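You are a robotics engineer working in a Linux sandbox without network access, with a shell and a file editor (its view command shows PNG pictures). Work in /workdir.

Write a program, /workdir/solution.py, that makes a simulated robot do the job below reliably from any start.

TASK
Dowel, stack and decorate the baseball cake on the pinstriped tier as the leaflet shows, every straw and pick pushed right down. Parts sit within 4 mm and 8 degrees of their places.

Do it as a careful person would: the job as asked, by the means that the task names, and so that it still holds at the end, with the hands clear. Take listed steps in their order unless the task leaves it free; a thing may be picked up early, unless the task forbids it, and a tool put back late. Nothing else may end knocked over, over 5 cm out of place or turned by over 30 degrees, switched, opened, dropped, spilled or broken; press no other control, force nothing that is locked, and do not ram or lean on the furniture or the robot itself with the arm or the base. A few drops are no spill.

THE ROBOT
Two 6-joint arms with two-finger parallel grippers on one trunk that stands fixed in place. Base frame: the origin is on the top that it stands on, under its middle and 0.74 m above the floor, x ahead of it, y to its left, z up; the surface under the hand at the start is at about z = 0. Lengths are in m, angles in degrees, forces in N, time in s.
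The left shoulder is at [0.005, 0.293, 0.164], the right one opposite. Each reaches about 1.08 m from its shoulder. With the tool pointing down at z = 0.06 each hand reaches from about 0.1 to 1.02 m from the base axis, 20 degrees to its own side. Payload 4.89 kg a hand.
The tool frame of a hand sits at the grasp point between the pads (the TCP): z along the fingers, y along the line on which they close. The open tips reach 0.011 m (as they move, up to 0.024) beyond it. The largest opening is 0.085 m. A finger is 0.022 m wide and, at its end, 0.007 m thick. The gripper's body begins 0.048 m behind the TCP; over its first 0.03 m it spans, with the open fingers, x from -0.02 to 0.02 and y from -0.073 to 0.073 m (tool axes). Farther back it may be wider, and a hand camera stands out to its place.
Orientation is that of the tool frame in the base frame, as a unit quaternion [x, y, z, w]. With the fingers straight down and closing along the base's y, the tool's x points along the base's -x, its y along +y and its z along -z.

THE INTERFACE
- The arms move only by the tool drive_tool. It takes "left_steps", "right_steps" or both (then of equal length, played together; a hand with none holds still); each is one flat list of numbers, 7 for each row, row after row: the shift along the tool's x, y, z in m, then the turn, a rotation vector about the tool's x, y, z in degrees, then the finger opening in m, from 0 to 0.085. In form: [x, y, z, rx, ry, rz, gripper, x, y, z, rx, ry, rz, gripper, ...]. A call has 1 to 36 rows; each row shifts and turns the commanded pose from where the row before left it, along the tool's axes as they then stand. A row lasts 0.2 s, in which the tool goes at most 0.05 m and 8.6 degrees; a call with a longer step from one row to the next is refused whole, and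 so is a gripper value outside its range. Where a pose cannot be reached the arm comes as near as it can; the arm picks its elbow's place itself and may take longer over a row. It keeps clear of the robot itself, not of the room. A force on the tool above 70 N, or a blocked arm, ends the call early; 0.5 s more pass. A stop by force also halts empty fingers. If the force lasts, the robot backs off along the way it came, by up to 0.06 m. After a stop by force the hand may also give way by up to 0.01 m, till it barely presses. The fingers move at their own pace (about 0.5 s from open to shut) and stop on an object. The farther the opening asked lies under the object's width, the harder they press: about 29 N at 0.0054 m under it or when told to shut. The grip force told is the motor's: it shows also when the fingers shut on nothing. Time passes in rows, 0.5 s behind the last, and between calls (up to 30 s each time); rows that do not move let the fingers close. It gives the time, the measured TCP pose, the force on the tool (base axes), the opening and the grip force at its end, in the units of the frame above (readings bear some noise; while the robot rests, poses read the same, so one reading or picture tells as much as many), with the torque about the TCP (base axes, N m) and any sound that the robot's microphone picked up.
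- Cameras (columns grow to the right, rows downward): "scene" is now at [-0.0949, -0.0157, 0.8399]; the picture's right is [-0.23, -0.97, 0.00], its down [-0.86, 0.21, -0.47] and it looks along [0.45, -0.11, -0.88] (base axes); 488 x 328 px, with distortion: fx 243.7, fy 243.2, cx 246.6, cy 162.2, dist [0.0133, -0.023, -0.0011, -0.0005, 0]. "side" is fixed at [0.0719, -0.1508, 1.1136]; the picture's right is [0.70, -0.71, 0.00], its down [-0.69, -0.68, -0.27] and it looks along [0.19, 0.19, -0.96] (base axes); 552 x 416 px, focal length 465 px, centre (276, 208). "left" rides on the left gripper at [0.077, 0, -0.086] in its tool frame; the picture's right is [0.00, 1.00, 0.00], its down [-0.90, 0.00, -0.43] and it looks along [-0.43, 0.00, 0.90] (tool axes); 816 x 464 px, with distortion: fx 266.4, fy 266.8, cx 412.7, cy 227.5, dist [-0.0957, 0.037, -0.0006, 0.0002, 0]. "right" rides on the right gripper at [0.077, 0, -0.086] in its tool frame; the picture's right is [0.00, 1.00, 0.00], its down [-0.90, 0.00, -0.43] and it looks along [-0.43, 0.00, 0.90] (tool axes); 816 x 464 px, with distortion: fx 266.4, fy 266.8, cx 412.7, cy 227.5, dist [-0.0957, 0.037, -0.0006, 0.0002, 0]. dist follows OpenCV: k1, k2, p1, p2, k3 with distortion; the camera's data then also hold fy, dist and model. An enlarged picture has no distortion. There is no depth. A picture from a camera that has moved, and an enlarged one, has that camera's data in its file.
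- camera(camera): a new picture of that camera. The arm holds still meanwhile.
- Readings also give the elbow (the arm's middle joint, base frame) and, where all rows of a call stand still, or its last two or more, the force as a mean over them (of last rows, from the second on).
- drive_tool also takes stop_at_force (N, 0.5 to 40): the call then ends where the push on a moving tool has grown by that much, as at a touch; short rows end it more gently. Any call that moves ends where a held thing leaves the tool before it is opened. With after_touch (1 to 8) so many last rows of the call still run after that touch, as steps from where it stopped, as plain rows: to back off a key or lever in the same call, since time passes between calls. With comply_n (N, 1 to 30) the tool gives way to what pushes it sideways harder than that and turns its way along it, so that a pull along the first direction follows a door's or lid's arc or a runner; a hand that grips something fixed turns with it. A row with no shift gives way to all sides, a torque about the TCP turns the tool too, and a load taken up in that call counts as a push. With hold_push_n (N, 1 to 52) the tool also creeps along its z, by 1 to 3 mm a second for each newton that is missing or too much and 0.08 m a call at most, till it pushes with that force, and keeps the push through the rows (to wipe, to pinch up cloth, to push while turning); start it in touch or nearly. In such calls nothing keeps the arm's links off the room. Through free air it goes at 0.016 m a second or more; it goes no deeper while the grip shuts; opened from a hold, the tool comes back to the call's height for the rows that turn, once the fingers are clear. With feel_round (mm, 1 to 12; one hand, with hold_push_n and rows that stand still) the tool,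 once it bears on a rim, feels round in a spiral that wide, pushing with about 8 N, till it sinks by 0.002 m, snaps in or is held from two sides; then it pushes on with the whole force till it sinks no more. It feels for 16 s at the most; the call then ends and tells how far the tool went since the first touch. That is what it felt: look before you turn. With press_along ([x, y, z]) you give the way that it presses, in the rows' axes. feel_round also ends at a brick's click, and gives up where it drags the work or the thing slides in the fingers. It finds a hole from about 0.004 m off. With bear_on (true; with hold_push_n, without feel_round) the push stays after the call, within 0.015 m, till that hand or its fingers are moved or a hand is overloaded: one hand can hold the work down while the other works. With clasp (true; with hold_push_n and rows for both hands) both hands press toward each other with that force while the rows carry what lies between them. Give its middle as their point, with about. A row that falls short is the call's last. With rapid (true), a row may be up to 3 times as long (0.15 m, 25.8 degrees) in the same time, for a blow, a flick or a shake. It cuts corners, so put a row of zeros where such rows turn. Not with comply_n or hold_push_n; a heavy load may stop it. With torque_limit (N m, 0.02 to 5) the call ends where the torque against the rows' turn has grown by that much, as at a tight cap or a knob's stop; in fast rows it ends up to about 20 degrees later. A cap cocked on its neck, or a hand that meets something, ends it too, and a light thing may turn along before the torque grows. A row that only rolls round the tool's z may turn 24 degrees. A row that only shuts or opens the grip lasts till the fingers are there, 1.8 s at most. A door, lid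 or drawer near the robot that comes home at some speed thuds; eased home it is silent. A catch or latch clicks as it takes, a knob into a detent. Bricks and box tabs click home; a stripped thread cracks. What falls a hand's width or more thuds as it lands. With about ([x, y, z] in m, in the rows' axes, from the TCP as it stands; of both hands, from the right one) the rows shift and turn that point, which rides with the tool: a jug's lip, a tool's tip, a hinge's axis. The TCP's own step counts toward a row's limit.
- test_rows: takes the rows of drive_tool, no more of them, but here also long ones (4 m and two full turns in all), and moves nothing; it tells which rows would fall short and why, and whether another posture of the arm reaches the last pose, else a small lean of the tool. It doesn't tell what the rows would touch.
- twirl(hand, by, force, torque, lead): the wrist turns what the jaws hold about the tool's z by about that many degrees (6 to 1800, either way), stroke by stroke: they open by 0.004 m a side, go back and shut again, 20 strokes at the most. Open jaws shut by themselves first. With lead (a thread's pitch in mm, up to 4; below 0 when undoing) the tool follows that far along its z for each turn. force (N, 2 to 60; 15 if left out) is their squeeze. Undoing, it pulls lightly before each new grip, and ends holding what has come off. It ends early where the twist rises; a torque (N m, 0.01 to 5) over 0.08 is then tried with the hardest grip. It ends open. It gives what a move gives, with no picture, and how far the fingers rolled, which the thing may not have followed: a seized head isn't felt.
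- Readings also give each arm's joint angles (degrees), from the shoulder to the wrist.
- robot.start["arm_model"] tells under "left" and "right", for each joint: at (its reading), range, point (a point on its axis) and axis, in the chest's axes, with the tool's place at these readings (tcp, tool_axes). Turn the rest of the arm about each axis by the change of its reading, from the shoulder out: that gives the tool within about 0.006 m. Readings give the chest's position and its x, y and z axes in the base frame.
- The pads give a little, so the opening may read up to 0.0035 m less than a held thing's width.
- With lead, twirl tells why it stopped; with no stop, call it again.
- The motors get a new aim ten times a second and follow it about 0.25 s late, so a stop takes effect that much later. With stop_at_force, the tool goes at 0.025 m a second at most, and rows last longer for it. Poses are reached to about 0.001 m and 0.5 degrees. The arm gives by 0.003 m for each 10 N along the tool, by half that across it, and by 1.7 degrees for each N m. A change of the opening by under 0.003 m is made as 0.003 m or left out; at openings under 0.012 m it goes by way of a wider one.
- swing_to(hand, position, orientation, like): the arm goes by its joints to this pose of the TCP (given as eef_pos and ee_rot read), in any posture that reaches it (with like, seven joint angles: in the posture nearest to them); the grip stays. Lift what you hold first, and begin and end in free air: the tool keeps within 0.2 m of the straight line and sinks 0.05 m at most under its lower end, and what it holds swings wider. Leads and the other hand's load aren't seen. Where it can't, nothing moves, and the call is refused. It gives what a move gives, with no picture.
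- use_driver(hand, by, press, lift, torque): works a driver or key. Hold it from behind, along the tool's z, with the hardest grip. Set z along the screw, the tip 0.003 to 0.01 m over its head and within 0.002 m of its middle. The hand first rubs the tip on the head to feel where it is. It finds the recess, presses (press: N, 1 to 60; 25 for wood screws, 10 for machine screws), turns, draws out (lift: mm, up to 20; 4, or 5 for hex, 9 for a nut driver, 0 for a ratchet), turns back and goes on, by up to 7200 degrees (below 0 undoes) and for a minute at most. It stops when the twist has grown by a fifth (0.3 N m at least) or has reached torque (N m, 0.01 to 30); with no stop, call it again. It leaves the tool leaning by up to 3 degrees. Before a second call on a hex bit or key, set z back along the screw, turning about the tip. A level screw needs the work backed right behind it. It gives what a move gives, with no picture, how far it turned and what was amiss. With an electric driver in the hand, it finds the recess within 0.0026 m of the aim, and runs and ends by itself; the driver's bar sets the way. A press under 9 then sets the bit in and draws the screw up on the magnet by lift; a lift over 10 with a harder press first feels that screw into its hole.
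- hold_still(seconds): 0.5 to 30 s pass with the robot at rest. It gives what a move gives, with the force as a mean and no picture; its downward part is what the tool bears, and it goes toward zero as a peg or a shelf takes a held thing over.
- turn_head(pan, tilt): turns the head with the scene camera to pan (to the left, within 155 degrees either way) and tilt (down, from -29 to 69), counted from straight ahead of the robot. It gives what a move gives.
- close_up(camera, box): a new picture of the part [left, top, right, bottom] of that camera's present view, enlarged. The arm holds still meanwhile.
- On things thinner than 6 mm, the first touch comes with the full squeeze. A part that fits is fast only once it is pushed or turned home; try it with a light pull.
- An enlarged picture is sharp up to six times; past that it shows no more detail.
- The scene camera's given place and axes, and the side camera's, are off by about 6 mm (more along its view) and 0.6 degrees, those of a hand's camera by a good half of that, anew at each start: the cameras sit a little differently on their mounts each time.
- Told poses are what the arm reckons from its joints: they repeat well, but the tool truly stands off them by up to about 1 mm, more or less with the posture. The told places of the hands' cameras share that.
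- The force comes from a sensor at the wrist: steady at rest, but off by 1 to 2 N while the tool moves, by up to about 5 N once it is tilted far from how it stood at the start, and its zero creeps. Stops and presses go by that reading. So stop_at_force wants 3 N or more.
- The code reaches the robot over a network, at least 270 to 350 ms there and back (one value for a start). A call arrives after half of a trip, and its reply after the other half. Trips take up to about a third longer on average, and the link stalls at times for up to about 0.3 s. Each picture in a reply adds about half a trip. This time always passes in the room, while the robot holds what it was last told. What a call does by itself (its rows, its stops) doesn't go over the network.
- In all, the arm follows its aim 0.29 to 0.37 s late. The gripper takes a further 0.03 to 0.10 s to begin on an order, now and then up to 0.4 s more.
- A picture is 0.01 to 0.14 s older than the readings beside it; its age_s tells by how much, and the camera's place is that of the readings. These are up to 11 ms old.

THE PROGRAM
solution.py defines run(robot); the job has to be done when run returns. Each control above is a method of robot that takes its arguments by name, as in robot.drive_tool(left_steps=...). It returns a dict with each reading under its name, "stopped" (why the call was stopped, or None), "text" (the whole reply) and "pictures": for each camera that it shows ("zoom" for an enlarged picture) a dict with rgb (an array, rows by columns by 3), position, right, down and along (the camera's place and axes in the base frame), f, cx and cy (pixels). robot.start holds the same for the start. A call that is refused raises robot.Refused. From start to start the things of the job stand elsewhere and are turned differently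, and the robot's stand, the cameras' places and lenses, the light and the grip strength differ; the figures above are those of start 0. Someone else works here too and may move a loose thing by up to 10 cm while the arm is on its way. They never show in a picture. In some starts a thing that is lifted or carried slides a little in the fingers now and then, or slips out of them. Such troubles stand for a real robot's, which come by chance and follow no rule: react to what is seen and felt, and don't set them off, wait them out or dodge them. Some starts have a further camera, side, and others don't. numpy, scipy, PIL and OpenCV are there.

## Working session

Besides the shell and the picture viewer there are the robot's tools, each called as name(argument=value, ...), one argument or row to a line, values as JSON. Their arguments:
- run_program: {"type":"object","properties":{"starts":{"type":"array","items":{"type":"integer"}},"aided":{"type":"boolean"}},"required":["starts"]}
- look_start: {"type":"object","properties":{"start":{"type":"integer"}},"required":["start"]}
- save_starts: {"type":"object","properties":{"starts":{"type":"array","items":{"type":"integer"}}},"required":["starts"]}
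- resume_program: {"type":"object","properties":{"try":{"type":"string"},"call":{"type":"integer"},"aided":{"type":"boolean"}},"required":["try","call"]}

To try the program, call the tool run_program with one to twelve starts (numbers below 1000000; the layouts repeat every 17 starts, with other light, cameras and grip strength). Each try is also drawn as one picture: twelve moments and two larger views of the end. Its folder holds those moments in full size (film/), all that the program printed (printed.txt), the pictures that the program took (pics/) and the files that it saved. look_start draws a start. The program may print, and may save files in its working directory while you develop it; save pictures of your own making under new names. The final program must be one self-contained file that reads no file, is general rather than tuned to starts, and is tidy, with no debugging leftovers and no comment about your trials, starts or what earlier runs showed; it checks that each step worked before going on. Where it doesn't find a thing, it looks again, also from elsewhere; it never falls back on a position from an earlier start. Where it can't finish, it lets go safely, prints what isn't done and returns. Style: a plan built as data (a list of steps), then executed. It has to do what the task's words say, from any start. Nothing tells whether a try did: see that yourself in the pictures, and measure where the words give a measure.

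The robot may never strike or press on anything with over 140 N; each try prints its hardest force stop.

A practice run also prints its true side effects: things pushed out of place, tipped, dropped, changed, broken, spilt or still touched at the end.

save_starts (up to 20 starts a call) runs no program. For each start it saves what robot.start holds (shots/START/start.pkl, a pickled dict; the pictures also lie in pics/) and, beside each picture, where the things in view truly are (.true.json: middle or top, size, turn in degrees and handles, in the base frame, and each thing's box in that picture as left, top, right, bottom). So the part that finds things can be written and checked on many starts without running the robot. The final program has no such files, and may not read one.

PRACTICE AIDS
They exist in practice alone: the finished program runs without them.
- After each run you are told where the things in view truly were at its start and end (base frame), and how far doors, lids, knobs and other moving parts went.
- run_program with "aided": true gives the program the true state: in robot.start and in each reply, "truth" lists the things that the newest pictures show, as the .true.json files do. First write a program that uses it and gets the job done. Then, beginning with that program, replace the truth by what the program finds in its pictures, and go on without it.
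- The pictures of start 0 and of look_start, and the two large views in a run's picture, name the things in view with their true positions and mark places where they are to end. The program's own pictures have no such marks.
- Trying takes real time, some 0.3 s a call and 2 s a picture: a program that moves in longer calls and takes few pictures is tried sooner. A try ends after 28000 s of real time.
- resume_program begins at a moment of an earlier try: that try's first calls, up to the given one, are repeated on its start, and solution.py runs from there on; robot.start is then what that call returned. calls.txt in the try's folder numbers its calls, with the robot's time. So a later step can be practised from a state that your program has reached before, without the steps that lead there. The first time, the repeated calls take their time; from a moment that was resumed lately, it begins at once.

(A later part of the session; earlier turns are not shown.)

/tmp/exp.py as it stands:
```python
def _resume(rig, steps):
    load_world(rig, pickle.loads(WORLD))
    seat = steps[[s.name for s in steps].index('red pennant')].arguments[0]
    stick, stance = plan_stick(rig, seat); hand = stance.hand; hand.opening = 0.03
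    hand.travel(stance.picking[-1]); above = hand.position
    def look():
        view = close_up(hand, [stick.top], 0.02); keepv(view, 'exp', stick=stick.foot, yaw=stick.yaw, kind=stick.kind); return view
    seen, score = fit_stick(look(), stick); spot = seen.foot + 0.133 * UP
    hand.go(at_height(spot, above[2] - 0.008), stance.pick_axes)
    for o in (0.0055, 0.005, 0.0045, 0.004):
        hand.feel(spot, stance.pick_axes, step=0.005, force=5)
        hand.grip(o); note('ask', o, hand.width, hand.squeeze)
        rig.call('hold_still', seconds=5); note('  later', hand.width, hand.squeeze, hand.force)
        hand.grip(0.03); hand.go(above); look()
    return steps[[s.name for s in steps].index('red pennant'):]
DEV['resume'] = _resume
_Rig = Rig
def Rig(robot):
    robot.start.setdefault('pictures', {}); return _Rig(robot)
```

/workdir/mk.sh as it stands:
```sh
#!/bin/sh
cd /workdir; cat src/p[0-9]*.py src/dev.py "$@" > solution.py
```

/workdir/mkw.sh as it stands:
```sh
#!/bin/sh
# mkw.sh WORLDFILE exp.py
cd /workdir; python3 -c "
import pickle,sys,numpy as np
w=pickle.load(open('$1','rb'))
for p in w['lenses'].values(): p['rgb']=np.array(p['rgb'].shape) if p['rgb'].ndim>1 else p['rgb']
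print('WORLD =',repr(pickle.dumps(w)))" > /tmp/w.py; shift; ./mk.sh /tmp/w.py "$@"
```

resume_program(
  try="053_start58",
  call=232,
  aided=true,
)

```text
start 58: the program crashed; ended at 852 s after 81 calls; force stops 0; side effects: none; picture: runs/067_start58/film.png
truly, at the start (base frame, m): pinstriped tier middle [0.352, -0.223, 0.054], turned -90.0 degrees; grass tier middle [0.442, 0.009, 0.031], turned -87.0 degrees; baseball tier middle [0.517, -0.555, 0.039], turned -144.0 degrees; long dowel straw middle [0.238, -0.054, 0.067], turned 86.0 degrees; long dowel straw middle [0.291, 0.034, 0.067], turned 86.0 degrees; long dowel straw middle [0.288, -0.011, 0.067], turned 86.0 degrees; long dowel straw middle [0.284, -0.057, 0.067], turned 86.0 degrees; short dowel straw middle [0.249, 0.084, 0.049], turned 86.0 degrees; short dowel straw middle [0.245, 0.038, 0.049], turned 86.0 degrees; short dowel straw middle [0.242, -0.008, 0.049], turned 86.0 degrees; centre rod middle [0.295, 0.08, 0.099], turned 86.0 degrees; bat candle middle [0.331, -0.486, 0.063], turned 95.0 degrees; bat candle middle [0.335, -0.532, 0.063], turned 95.0 degrees; bat candle middle [0.339, -0.578, 0.063], turned 95.0 degrees; bat candle middle [0.343, -0.624, 0.063], turned 95.0 degrees; bat candle middle [0.381, -0.528, 0.063], turned 95.0 degrees
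truly, at the end (base frame, m): pinstriped tier middle [0.352, -0.223, 0.054], turned -90.0 degrees; grass tier middle [0.352, -0.222, 0.138], turned -91.0 degrees; baseball tier middle [0.512, -0.443, 0.043], turned 36.0 degrees; short dowel straw middle [0.383, -0.223, 0.14], turned 123.0 degrees; centre rod middle [0.351, -0.223, 0.106], turned 66.0 degrees; bat candle middle [0.331, -0.486, 0.063], turned 95.0 degrees; bat candle middle [0.335, -0.532, 0.063], turned 95.0 degrees; bat candle middle [0.339, -0.578, 0.063], turned 95.0 degrees; bat candle middle [0.343, -0.624, 0.063], turned 95.0 degrees; bat candle middle [0.381, -0.528, 0.063], turned 95.0 degrees; pennant middle [0.375, -0.454, 0.072], turned 95.0 degrees; pennant middle [0.392, -0.648, 0.072], turned -85.0 degrees; star topper middle [0.385, -0.574, 0.061], turned -85.0 degrees; topper holder middle [0.36, -0.553, 0.02], turned -85.0 degrees; cake leaflet middle [0.632, -0.07, 0.133], turned -90.0 degrees; dowel holder middle [0.266, 0.013, 0.02], turned -94.0 degrees
Traceback (most recent call last):
  File "solution.py", line 2904, in run
    stand_ball_up(rig, ball)
    ~~~~~~~~~~~~~^^^^^^^^^^^
  File "solution.py", line 2661, in stand_ball_up
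    roll_ball(rig, ball, plan_stroke(rig, ball))
    ~~~~~~~~~^^^^^^^^^^^^^^^^^^^^^^^^^^^^^^^^^^^
  File "solution.py", line 2641, in roll_ball
    if inspect(rig.hands, ball)[0]:
       ~~~~~~~^^^^^^^^^^^^^^^^^
  File "solution.py", line 1653, in inspect
    hand = go_and_look(hands, thing.top, distance, ignore=[thing, *rig.riders(thing)])
  File "solution.py", line 949, in go_and_look
    hand.travel(joints)
    ~~~~~~~~~~~^^^^^^^^
  File "solution.py", line 569, in travel
    self.check(self.follow(self.along(path)))
               ~~~~~~~~~~~^^^^^^^^^^^^^^^^^^
  File "solution.py", line 520, in follow
    return self.rig.drive({self: rows + rows[-1:] * settle}, **options)
           ~~~~~~~~~~~~~~^^^^^^^^^^^^^^^^^^^^^^^^^^^^^^^^^^^^^^^^^^^^^^
  File "solution.py", line 645, in drive
    stopped = self.call('drive_tool', **chunk, **options)['stopped']
              ~~~~~~~~~^^^^^^^^^^^^^^^^^^^^^^^^^^^^^^^^^^
  File "solution.py", line 630, in call
    assert self.state['time_s'] < DEV.get('limit', 2400), 'time limit'  # dev
           ^^^^^^^^^^^^^^^^^^^^^^^^^^^^^^^^^^^^^^^^^^^^^
AssertionError: time limit
```

```bash
cd /workdir; cut -c1-200 runs/067_start58/log.txt | grep -v "measure\|lying" | head -80
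```

```text
 594 topple 0.007086993679404258 [0.9077 0.3304 0.2588]
 604 ball [-0.5  0.6  0. ]
 623 pinch [  0.4  -0.  -22.3] 0.08 17.4
 659 ball [ 0.5349 -0.5493  0.    ] (111, -148) base[0.538, -0.546, 0.044] y1.0 t108 z[-0.021, 0.108]
 659 strokes [(67, 91), (122, 108)] [ 0.5011 -0.3861  0.032 ]
 659 stance right 0.3 0
 671 touch True [ 0.  -0.2 17.5] [0.4 0.2 0.5]
 682   part 41 24.1 [ 0.5 -0.2  0.1] base[0.579, -0.523, 0.039] y41.0 t167 z[-0.013, 0.092]
 702 ball [ 0.5787 -0.5243  0.    ] (165, -62) base[0.579, -0.523, 0.039] y41.0 t167 z[-0.013, 0.092]
 702 strokes [(74, 50), (58, 108)] [ 0.6509 -0.3887  0.032 ]
 702 stance right 0.3 0
 718 touch True [ 0.  -0.1  1.1] [0.5 0.2 0.1]
 724   part 23 7.5 [0.2 0.1 2.2] base[0.588, -0.498, 0.039] y37.0 t152 z[-0.023, 0.102]
 738 ball [ 0.591  -0.4986  0.    ] (154, 49) base[0.588, -0.501, 0.04] y40.0 t154 z[-0.019, 0.099]
 738 strokes [(163, 45), (124, 108)] [ 0.4923 -0.3934  0.032 ]
 738 stance right 0.4 0
 756 touch True [-0.8 -0.6  0.6] [0.3 0.4 0.4]
 762   part 21 8.0 [ 0.4 -0.2  0.3] base[0.565, -0.498, 0.04] y33.0 t151 z[-0.017, 0.097]
 777 ball [ 0.5587 -0.5068  0.    ] (152, 151) base[0.56, -0.507, 0.039] y32.0 t154 z[-0.024, 0.103]
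 777 strokes [(75, 23), (121, 108)] [ 0.505  -0.3903  0.032 ]
 777 stance right 0.5 0
 794 touch True [ 0.7 -0.5  0.3] [0.  0.  0.4]
 798   part 11 6.4 [ 0.2 -0.1  0.1] base[0.566, -0.5, 0.039] y33.0 t154 z[-0.016, 0.095]
 812 ball [ 0.5633 -0.4997  0.    ] (152, 134) base[0.564, -0.502, 0.039] y33.0 t154 z[-0.02, 0.099]
 812 strokes [(134, 120)] [ 0.4767 -0.4096  0.032 ]
 812 stance right 1.1 0
 836 touch True [ 0.4 -0.2 -3.9] [0.2 0.  0.1]
 843   part 24 23.7 [ 0.3 -0.6  0.5] base[0.51, -0.441, 0.043] y37.0 t104 z[-0.02, 0.106]
```

```bash
cd /workdir; sed -i 's/+ 260/+ 190/' e28.py; grep -n "toward\|ball.foot =" e28.py; ./mkw.sh runs/053_start58/w_short_straw_3.world e28.py
```

```text
15:            merit = min(g, 0.01) * 100 + 0.3 * top @ toward(-55)
27:    ball.toppled = -UP; ball.foot = at_height(mid + 0.06 * unit(at_height(top, 0)), 0); DEV['watch'] = True
```

resume_program(
  try="053_start58",
  call=232,
  aided=true,
)

```text
start 58: the program crashed; ended at 822 s after 76 calls; force stops 0; side effects: none; picture: runs/068_start58/film.png
truly, at the start (base frame, m): pinstriped tier middle [0.352, -0.223, 0.054], turned -90.0 degrees; grass tier middle [0.442, 0.009, 0.031], turned -87.0 degrees; baseball tier middle [0.517, -0.555, 0.039], turned -144.0 degrees; long dowel straw middle [0.238, -0.054, 0.067], turned 86.0 degrees; long dowel straw middle [0.291, 0.034, 0.067], turned 86.0 degrees; long dowel straw middle [0.288, -0.011, 0.067], turned 86.0 degrees; long dowel straw middle [0.284, -0.057, 0.067], turned 86.0 degrees; short dowel straw middle [0.249, 0.084, 0.049], turned 86.0 degrees; short dowel straw middle [0.245, 0.038, 0.049], turned 86.0 degrees; short dowel straw middle [0.242, -0.008, 0.049], turned 86.0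 degrees; centre rod middle [0.295, 0.08, 0.099], turned 86.0 degrees; bat candle middle [0.331, -0.486, 0.063], turned 95.0 degrees; bat candle middle [0.335, -0.532, 0.063], turned 95.0 degrees; bat candle middle [0.339, -0.578, 0.063], turned 95.0 degrees; bat candle middle [0.343, -0.624, 0.063], turned 95.0 degrees; bat candle middle [0.381, -0.528, 0.063], turned 95.0 degrees
truly, at the end (base frame, m): pinstriped tier middle [0.352, -0.223, 0.054], turned -90.0 degrees; grass tier middle [0.352, -0.222, 0.138], turned -91.0 degrees; baseball tier middle [0.468, -0.561, 0.04], turned -28.0 degrees; short dowel straw middle [0.383, -0.223, 0.14], turned 123.0 degrees; short dowel straw middle [0.336, -0.249, 0.14], turned 83.0 degrees; centre rod middle [0.351, -0.223, 0.106], turned 66.0 degrees; bat candle middle [0.331, -0.486, 0.063], turned 95.0 degrees; bat candle middle [0.339, -0.578, 0.063], turned 95.0 degrees; bat candle middle [0.343, -0.624, 0.063], turned 95.0 degrees; bat candle middle [0.381, -0.528, 0.063], turned 95.0 degrees; pennant middle [0.375, -0.455, 0.072], turned 95.0 degrees; pennant middle [0.391, -0.648, 0.072], turned -85.0 degrees; star topper middle [0.385, -0.574, 0.061], turned -85.0 degrees; topper holder middle [0.36, -0.553, 0.02], turned -85.0 degrees
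Traceback (most recent call last):
  File "solution.py", line 2904, in run
    stand_ball_up(rig, ball)
    ~~~~~~~~~~~~~^^^^^^^^^^^
  File "solution.py", line 2657, in stand_ball_up
    examine_ball(rig, ball)
    ~~~~~~~~~~~~^^^^^^^^^^^
  File "solution.py", line 2649, in examine_ball
    examine(rig.hands, ball)
    ~~~~~~~^^^^^^^^^^^^^^^^^
  File "solution.py", line 1668, in examine
    there, hand = inspect(hands, thing)
                  ~~~~~~~^^^^^^^^^^^^^^
  File "solution.py", line 1653, in inspect
    hand = go_and_look(hands, thing.top, distance, ignore=[thing, *rig.riders(thing)])
  File "solution.py", line 949, in go_and_look
    hand.travel(joints)
    ~~~~~~~~~~~^^^^^^^^
  File "solution.py", line 569, in travel
    self.check(self.follow(self.along(path)))
               ~~~~~~~~~~~^^^^^^^^^^^^^^^^^^
  File "solution.py", line 520, in follow
    return self.rig.drive({self: rows + rows[-1:] * settle}, **options)
           ~~~~~~~~~~~~~~^^^^^^^^^^^^^^^^^^^^^^^^^^^^^^^^^^^^^^^^^^^^^^
  File "solution.py", line 645, in drive
    stopped = self.call('drive_tool', **chunk, **options)['stopped']
              ~~~~~~~~~^^^^^^^^^^^^^^^^^^^^^^^^^^^^^^^^^^
  File "solution.py", line 630, in call
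    assert self.state['time_s'] < DEV.get('limit', 2400), 'time limit'  # dev
           ^^^^^^^^^^^^^^^^^^^^^^^^^^^^^^^^^^^^^^^^^^^^^
AssertionError: time limit
```

```bash
cd /workdir; cut -c1-200 runs/068_start58/log.txt | grep -v "measure\|lying" | head -80
```

```text
 594 topple 0.012289869427680969 [-0.9513 -0.1677  0.2588]
 604 ball [-0.5  0.4  0. ]
 622 pinch [ -0.4  -0.1 -21.2] 0.0808 18.0
 648 ball [ 0.4568 -0.5648  0.    ] (163, -78) base[0.455, -0.564, 0.039] y-22.0 t167 z[-0.013, 0.092]
 648 strokes [(8, 36), (-18, 108)] [ 0.5944 -0.5961  0.032 ]
 648 stance right 0.1 0
 665 touch True [ 0.1 -0.4 -0.3] [ 0.2 -0.3  0.6]
 670   part 17 7.3 [0.3 0.1 1.5] base[0.47, -0.56, 0.039] y-27.0 t152 z[-0.021, 0.1]
 684 ball [ 0.4722 -0.5609  0.    ] (153, -17) base[0.469, -0.56, 0.04] y-27.0 t154 z[-0.019, 0.099]
 684 strokes [(28, 16), (-2, 108)] [ 0.5983 -0.5597  0.032 ]
 684 stance right 0.1 0
 699 touch True [-0.2  0.3  1.6] [0.2 0.2 0.3]
 703   part 8 7.4 [ 0.5 -0.1  1.8] base[0.471, -0.559, 0.039] y-28.0 t151 z[-0.023, 0.101]
 717 ball [ 0.4638 -0.5741  0.    ] (154, -56) base[0.461, -0.571, 0.039] y-18.0 t154 z[-0.024, 0.103]
 717 strokes [(32, 31), (-11, 108)] [ 0.5973 -0.5829  0.032 ]
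 717 stance right 0.1 0
 734 touch True [ 0.4  0.  -1.1] [ 0.4 -0.3  0.2]
 739   part 15 7.4 [ 0.9 -0.8  2.4] base[0.473, -0.56, 0.04] y-29.0 t147 z[-0.024, 0.104]
 752 ball [ 0.4573 -0.5643  0.    ] (164, -64) base[0.456, -0.564, 0.039] y-24.0 t167 z[-0.013, 0.092]
 752 strokes [(5, 32), (-19, 108)] [ 0.5912 -0.5991  0.032 ]
 752 stance right 0.3 0
 768 touch True [-0.1 -0.1  0.2] [ 0.3 -0.2  0.4]
 773   part 15 5.3 [0.  0.  0.1] base[0.459, -0.557, 0.039] y-27.0 t168 z[-0.012, 0.09]
 787 ball [ 0.4618 -0.5575  0.    ] (164, -33) base[0.46, -0.558, 0.039] y-27.0 t167 z[-0.011, 0.089]
 787 strokes [(-7, 25), (-18, 108)] [ 0.5908 -0.5951  0.032 ]
 787 stance right 0.3 0
 803 touch True [0.2 0.  0.6] [0.4 0.1 1.3]
 808   part 12 7.2 [ 0.3 -0.3  2.7] base[0.47, -0.56, 0.04] y-29.0 t151 z[-0.022, 0.102]
```

```bash
cd /workdir; ls; wc -l src/*.py; cat mk.sh mkw.sh
```

```text
bad.pkl
cam.py
dv.py
e1.py
e10.py
e11.py
e12.py
e13.py
e14.py
e15.py
e16.py
e17.py
e18.py
e19.py
e2.py
e20.py
e21.py
e22.py
e23.py
e24.py
e25.py
e26.py
e27.py
e28.py
e3.py
e4.py
e5.py
e6.py
e7.py
e8.py
e9.py
ed.py
lay.py
lib0.py
m1.py
mk.sh
mkw.sh
nb.pkl
ortho.py
pics
res.sh
runs
shots
sim.py
solution.py
src
start0
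t_46.py
t_6.py
t_63.py
t_68.py
t_a.py
t_aim.py
t_b.py
t_b12.py
t_back.py
t_ball.py
t_bare.py
t_bare2.py
t_bare3.py
t_be.py
t_bs.py
t_c.py
t_cal.py
t_cl.py
t_cl2.py
t_cl3.py
t_col.py
t_dent.py
t_fake.py
t_fp.py
t_g.py
t_gap.py
t_hg.py
t_kin.py
t_leaf.py
t_leaf2.py
t_lie.py
t_ly.py
t_ly2.py
t_ly3.py
t_m.py
t_mc.py
t_mc2.py
t_mc3.py
t_nb.py
t_p.py
t_plan.py
t_pre.py
t_r.py
t_r2.py
t_r3.py
t_rb.py
t_rim.py
t_roll.py
t_roll2.py
t_room.py
t_room2.py
t_s.py
t_sil.py
t_sil2.py
t_st.py
t_tip0.py
t_tip1.py
t_tip2.py
t_v.py
t_w.py
t_wall.py
t_x.py
t_yaw.py
tile.py
v
    26 src/dev.py
   323 src/p1_arm.py
   108 src/p2_kit.py
   383 src/p3_motion.py
   137 src/p4_view.py
   508 src/p5_find.py
   255 src/p6_survey.py
   311 src/p7_sticks.py
   325 src/p8_grass.py
   154 src/p9_ball.py
   158 src/p9a_roll.py
    78 src/p9m_room.py
   108 src/p9z_plan.py
    16 src/truths.py
  2890 total
#!/bin/sh
cd /workdir; cat src/p[0-9]*.py src/dev.py "$@" > solution.py
#!/bin/sh
# mkw.sh WORLDFILE exp.py
cd /workdir; python3 -c "
import pickle,sys,numpy as np
w=pickle.load(open('$1','rb'))
for p in w['lenses'].values(): p['rgb']=np.array(p['rgb'].shape) if p['rgb'].ndim>1 else p['rgb']
print('WORLD =',repr(pickle.dumps(w)))" > /tmp/w.py; shift; ./mk.sh /tmp/w.py "$@"
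```

```bash
cd /workdir; cat src/p9_ball.py src/p9a_roll.py
```

```text
# ---------------------------------------------------------------- the ball

BALL_OPENING, BALL_PINCH, BALL_SQUEEZE = 0.085, 0.0765, 9.0
BALL_GRIP, BALL_LOOK = 0.024, 0.046     # from the ball's middle back to the TCP; from there up, for a look
BALL_TILTS = ((0, 0), (6, 0), (-6, 0), (11, 0), (-11, 0), (0, 14), (0, -14), (0, 22), (0, -22), (0, 30), (0, -30))


def ball_visit(ball, foot):
    return Visit(foot + BALL_MIDDLE * UP, CARRY_HEIGHT, BALL_OPENING, [foot + BALL_TOP * UP], [ball], back=BALL_GRIP)


def ball_job(rig):
    ball, grass, rod = rig.the('ball'), rig.the('grass'), rig.the('rod')
    place = Visit(at_height(rod.foot, grass.top[2] + BALL_MIDDLE), CARRY_HEIGHT - grass.top[2], BALL_OPENING,
                  [], [ball], back=BALL_GRIP)
    return Job(ball_visit(ball, ball.foot), place, turns=[rig.the('base').yaw - ball.yaw], tilts=BALL_TILTS)


def rehearse_ball(rig):
    ball, grass = rig.the('ball'), rig.the('grass')
    cost = 0.0 if ball.placed or ball.toppled is not None else least_cost(rig, ball_job(rig))
    ball.foot, ball.yaw, ball.on, ball.toppled = grass.top, rig.the('base').yaw, grass, None
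    return cost


def behind(top, axes, distance):
    """The TCP's place at this distance from the middle of a ball with this top."""
    return top + (BALL_MIDDLE - BALL_TOP) * UP - distance * axes[:, 2]


def sight_rod(stance):
    """Where the rod's top is, as seen from the pose from which the hand will also see the ball's top."""
    hand, axes, rod = stance.hand, stance.place_axes, stance.hand.rig.the('rod')
    hand.travel(stance.placing[-1])
    try:
        hand.go(behind(rod.top, axes, BALL_GRIP) + BALL_LOOK * UP, axes, step=0.005, stop_at_force=5)
        view = close_up(hand, [rod.top, rod.top - 0.03 * UP], 0.025)
    finally:
        hand.rise(0.04)
    seen, score = fit_stick(view, rod)
    keepv(view, 'rod_top')  # dev
    note('rod', round(score, 2), ((seen.foot - rod.foot) * 1000).round(1))  # dev
    if score < 0.2:
        raise Trouble('the rod is not where it was')
    return seen.top


def sight_ball(hand, ball):
    view = close_up(hand, ball.top, 0.03)
    keepv(view, 'pre_ball')  # dev
    seen = fit_tier(view, ball, 0.006)
    if seen is None:
        raise Trouble('the ball is not where it was')
    note('ball', ((seen.foot - ball.foot) * 1000).round(1))  # dev
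    ball.foot = seen.foot


def pinch_ball(hand, axes, ball):
    """Centres the ball between the fingers, works them well down its sides and shuts them gently."""
    hand.feel(behind(ball.top, axes, BALL_GRIP - 0.006), axes)
    hand.go(hand.position - 0.001 * axes[:, 2])
    hand.grip(BALL_PINCH + 0.0025)
    hand.grip(BALL_OPENING)
    across = at_height(axes[:, 1], 0)
    ball.foot = ball.foot + across * ((hand.position - ball.foot - BALL_MIDDLE * UP) @ axes[:, 1]) / (across @ across)
    hand.feel(behind(ball.top, axes, BALL_GRIP - 0.01), axes, force=9)
    hand.grip(BALL_PINCH)
    note('pinch', (axes.T @ (hand.position - ball.foot - BALL_MIDDLE * UP) * 1000).round(1), hand.width, hand.squeeze)  # dev
    if hand.squeeze < BALL_SQUEEZE:
        hand.grip(BALL_PINCH - 0.003)
        note('pinch', hand.width, hand.squeeze)  # dev
    if not hand.gripping:
        raise Trouble('the fingers have missed the ball')


def take_ball(stance):
    """Takes the ball, which is wider than the fingers open, above its widest part and lifts it straight up."""
    hand, axes, ball = stance.hand, stance.pick_axes, stance.hand.rig.the('ball')
    hand.travel(stance.picking[1])
    try:
        sight_ball(hand, ball)
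        hand.go(behind(ball.top, axes, BALL_GRIP) + BALL_LOOK * UP, axes, step=0.005, stop_at_force=4)
        sight_ball(hand, ball)
        hand.go(behind(ball.top, axes, BALL_GRIP + 0.012), axes, step=0.003, stop_at_force=4)
        pinch_ball(hand, axes, ball)
        hand.take(ball)
        hand.rise(0.012, step=0.006)
        hand.rise(CARRY_HEIGHT - 0.012)
    except Trouble:
        if not (hand.held and hand.gripping):
            hand.release(BALL_OPENING)
            hand.go(at_height(hand.position, max(hand.position[2], 0.16)))
        raise


def thread_ball(hand, axes, rod_top, seat):
    """Lowers the held ball over the rod till it sits at the height `seat`."""
    for offset in ROD_DITHER:
        level = rod_top + offset - axes @ hand.hold
        touched = (hand.feel(level + 0.008 * UP, axes, step=0.003)
                   or hand.feel(level - 0.008 * UP, axes, step=0.0012))
        note('thread', touched, ((hand.position - level) * 1000).round(1), hand.squeeze)  # dev
        if not touched:
            if not hand.feel(level + (seat - rod_top[2] + 0.006) * UP, axes, step=0.002, force=4):
                hand.feel(level + (seat - rod_top[2] - 0.004) * UP, axes, force=4)
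            note('seat', hand.held_foot, hand.squeeze, hand.force)  # dev
            if hand.held_foot[2] < seat + 0.012:
                return
        hand.go(level + 0.014 * UP, step=0.004)
    raise Trouble('the ball does not find the rod')


def leave_ball(hand):
    hand.release(BALL_OPENING)
    hand.rise(0.07, step=0.012)


def return_ball(stance):
    """Sets the held ball down where it stood."""
    hand, spot = stance.hand, stance.job.pick.tcp(stance.pick_axes)
    if apart(hand.position, spot) > 0.015:
        hand.go(at_height(hand.position, spot[2] + CARRY_HEIGHT), step=0.008)
        hand.travel(stance.picking[-1])
    hand.go(at_height(hand.position, spot[2] + 0.015), step=0.012)
    hand.feel(at_height(hand.position, spot[2] - 0.005))
    leave_ball(hand)


def stack_ball(rig):
    ball, grass, base = rig.the('ball'), rig.the('grass'), rig.the('base')
    if not ball.placed:
        stand_ball_up(rig, ball)
        stance = choose_stance(rig, ball_job(rig))
        hand = stance.hand
        hand.opening = BALL_OPENING
        rod_top = sight_rod(stance)
        try:
            take_ball(stance)
            hand.travel(stance.placing[-1])
            thread_ball(hand, stance.place_axes, rod_top, grass.top[2])
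        except Trouble:
            if hand.held and hand.gripping:
                return_ball(stance)
            elif hand.held:
                rig.note_fall(ball, hand.held_foot, grass)
            raise
        ball.foot, ball.yaw, ball.on = at_height(hand.held_foot, grass.top[2]), base.yaw, grass
        leave_ball(hand)
    examine(rig.hands, ball)
    note('stacked', (ball.foot - base.foot)[:2] * 1000, wrap(ball.yaw - base.yaw), brief(tr(rig, 'baseball', 'pinstr')))  # dev
    if apart(ball.foot, base.foot) > 0.006 or abs(wrap(ball.yaw - base.yaw)) > 7:
        raise Trouble('the ball does not sit right')


# ---------------------------------------------------------------- standing a fallen ball up

ROLL_OPENING, ROLL_PUSHES, ROLL_RISE, TIP_HALF = 0.002, (4.0, 6.0), 0.06, 0.012
# Tilts of the ball: it still rests on its dome; its board's rim nears the bench; it rights itself.
LEANING, TIPPING, TIPPED = 140, 100, 32


def tilt_of(top):
    return np.degrees(np.arccos(top[2]))


@dataclass
class Stroke:
    """The shut finger tips rest on the toppled ball and roll it one way."""
    ball: Thing
    way: np.ndarray
    angle: float

    def __post_init__(self):
        self.axis = np.cross(UP, self.way)
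        self.angles = np.radians(np.linspace(0, self.angle, int(self.angle / 2.3) + 2))
        self.tops = Rotation.from_rotvec(np.outer(self.angles, self.axis)).apply(self.ball.toppled)
        on_rim = BALL_MIDDLE * self.tops[:, 2] + PLATE_RADIUS * np.hypot(*self.tops[:, :2].T)
        heights = np.maximum(LYING_MIDDLE, on_rim)
        advance = (np.cumsum(heights) - heights[0]) * self.angles[1]
        self.middles = self.ball.foot + np.outer(advance, self.way) + np.outer(heights, UP)
        self.outcome = replace(self.ball, foot=at_height(self.middles[-1], 0), toppled=self.tops[-1])

    def job(self, ball):
        tips, leans = self.track()
        askew = abs(np.sin(np.radians(ROUND_YAWS - heading(self.way))))
        return Job(*(Visit(tip, ROLL_RISE, ROLL_OPENING, [], [ball], back=finger_reach(0)) for tip in tips[[0, -1]]),
                   turns=[0], tilts=self.tilts, yaw_costs=3 * askew, lean=leans[-1])


class Rocking(Stroke):
    """Rolls the ball by the middle of its board, which stays uppermost."""
    tilts = TILTS + ((0, -40), (0, 40))

    def track(self):
        """Where the middle of the finger tips goes, and how the tool turns meanwhile."""
        clearance = 0.75 * TIP_HALF * np.tan(np.arccos(-self.tops[:, 2]))
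        return self.middles - BALL_MIDDLE * self.tops + np.outer(clearance, UP), np.zeros_like(self.tops)


class Righting(Stroke):
    """Rolls the ball by its dome, from right behind its board, onto the board's rim and over that."""
    tilts = ((0, 0), (0, 7), (0, -7), (12, 0), (-12, 0), (22, 0), (-22, 0))

    def __post_init__(self):
        super().__post_init__()
        self.outcome = replace(self.ball, foot=self.outcome.foot + 0.022 * self.way, toppled=None)

    def track(self):
        """The finger tips' leading edge stays on one spot of the dome, so they lean ahead once that is past the top."""
        rim = PLATE_RADIUS * self.ball.toppled[2] - (BALL_MIDDLE - 0.005) * self.ball.toppled @ self.way
        slopes = np.arcsin((rim - 0.006) / BALL_RADIUS) + self.angles
        leans = np.outer(np.clip(slopes, 0, np.radians(28)), self.axis)
        spots = self.middles + Rotation.from_rotvec(np.outer(slopes, self.axis)).apply(BALL_RADIUS * UP)
        return spots - Rotation.from_rotvec(leans).apply(TIP_HALF * self.way), leans - leans[0]


def righting(ball):
    return Righting(ball, -unit(at_height(ball.toppled, 0)), tilt_of(ball.toppled) - TIPPED)


def ways_up(ball):
    """Lists of strokes that stand the ball up: at once, or after leaning its board one way or another."""
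    if tilt_of(ball.toppled) < 160:
        yield [righting(ball)]
    board = -ball.toppled
    for facing in ring(1.0, heading(board) + np.arange(0, 360, 15)):
        goal = np.sin(np.radians(LEANING)) * facing - np.cos(np.radians(LEANING)) * UP
        way = unit(at_height(goal - board, 0) + 1e-6 * facing)
        axis = np.cross(UP, way)
        angle = np.degrees(np.arctan2(np.cross(board, goal) @ axis, board @ goal - (board @ axis) ** 2))
        if angle > 15:
            rocking = Rocking(ball, way, angle)
            yield [rocking, righting(rocking.outcome)]


def plan_stroke(rig, ball):
    """The first stroke of the shortest way to stand the ball up that is free for it and for a hand."""
    posts = [p for thing in rig.things if thing is not ball for p in thing.posts()]
    posts += MAST + [hand.arm.column() for hand in rig.hands]
    options = []
    for strokes in ways_up(ball):
        end = strokes[-1].outcome.foot
        middles = np.concatenate([stroke.middles for stroke in strokes] + [[end + LYING_MIDDLE * UP]])
        gaps = np.minimum(gap_to_posts(middles, posts), rig.room.side_gap(middles)) - BALL_RADIUS
        if gaps.min() > min(gaps[0], 0.005) - 0.004 and end[0] > 0.15:
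            options.append((len(strokes) * (100 + strokes[0].angle / 4 + 2000 * max(0.05 - gaps[-1], 0)), strokes))
    for _, strokes in sorted(options, key=lambda option: option[0]):
        pick = ball_visit(ball, strokes[-1].outcome.foot)
        jobs = [stroke.job(ball) for stroke in strokes] + [Job(pick, pick, turns=[0], tilts=BALL_TILTS)]
        if all(least_cost(rig, job) < np.inf for job in jobs):
            note('strokes', [(round(heading(s.way)), round(s.angle)) for s in strokes], pick.spot)  # dev
            return strokes[0]
    raise OutOfReach('the ball lies where it cannot be stood up')


def ride_ball(hand, stroke):
    """Follows the stroke with a light push, and a firmer one for the tipping, while the ball stays under the fingers."""
    (track, leans), tip = stroke.track(), hand.position + finger_reach(0) * hand.axes[:, 2]
    turned = Rotation.from_rotvec(leans).as_matrix() @ hand.axes
    places = track + tip - track[0] - finger_reach(0) * turned[:, :, 2]
    rolling = np.count_nonzero(stroke.tops[:, 2] < np.cos(np.radians(TIPPING)))
    for part, push in zip((slice(rolling), slice(rolling, None)), ROLL_PUSHES):
        rows = [(place, axes, ROLL_OPENING) for place, axes in zip(places[part], turned[part])]
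        if rows:
            hand.follow(rows[:1] * 4 + rows, settle=0, hold_push_n=push, bear_on=True,
                        press_along=(-hand.axes[2]).round(4).tolist())
            sunk = rows[-1][0][2] - hand.position[2]
            places = places - sunk * UP
            DEV.get('watch') and picture(hand)  # dev
            note('  part', len(rows), round(sunk * 1000, 1), hand.force, brief(tr(hand.rig, 'baseball')))  # dev
            if sunk > 0.015:
                return


def roll_ball(rig, ball, stroke):
    stance = choose_stance(rig, stroke.job(ball))
    hand, axes, start = stance.hand, stance.pick_axes, stance.job.pick.tcp(stance.pick_axes)
    hand.opening = ROLL_OPENING
    hand.travel(stance.picking[-1])
    touched = hand.feel(start + 0.018 * UP, axes, step=0.005) or hand.feel(start - 0.012 * UP, axes, step=0.0008)
    note('touch', touched, ((hand.position - start) * 1000).round(1), hand.force)  # dev
    if touched:
        ride_ball(hand, stroke)
    hand.go(hand.position - 0.015 * hand.axes[:, 2], step=0.004)
    hand.go(at_height(hand.position, start[2] + ROLL_RISE), step=0.01)
    at_rest = replace(ball, foot=ball.foot + 0.05 * at_height(ball.toppled, 0))
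    for guess in (stroke.outcome, at_rest):
        rig.shift(ball, guess)
        if inspect(rig.hands, ball)[0]:
            return


def examine_ball(rig, ball):
    """Takes a close look at the ball, and more while a toppled one is not where it was thought to be."""
    for _ in range(3):
        was = ball.foot
        examine(rig.hands, ball)
        if ball.toppled is None or apart(was, ball.foot) < 0.012:
            return


def stand_ball_up(rig, ball):
    """If the ball has toppled, rolls it back onto its board."""
    for _ in range(6):
        examine_ball(rig, ball)
        note('ball', ball.foot, ball.toppled is not None and (round(tilt_of(ball.toppled)), round(heading(-ball.toppled))), brief(tr(rig, 'baseball')))  # dev
        if ball.toppled is None:
            return
        roll_ball(rig, ball, plan_stroke(rig, ball))
    raise Trouble('the ball does not stand up')
```

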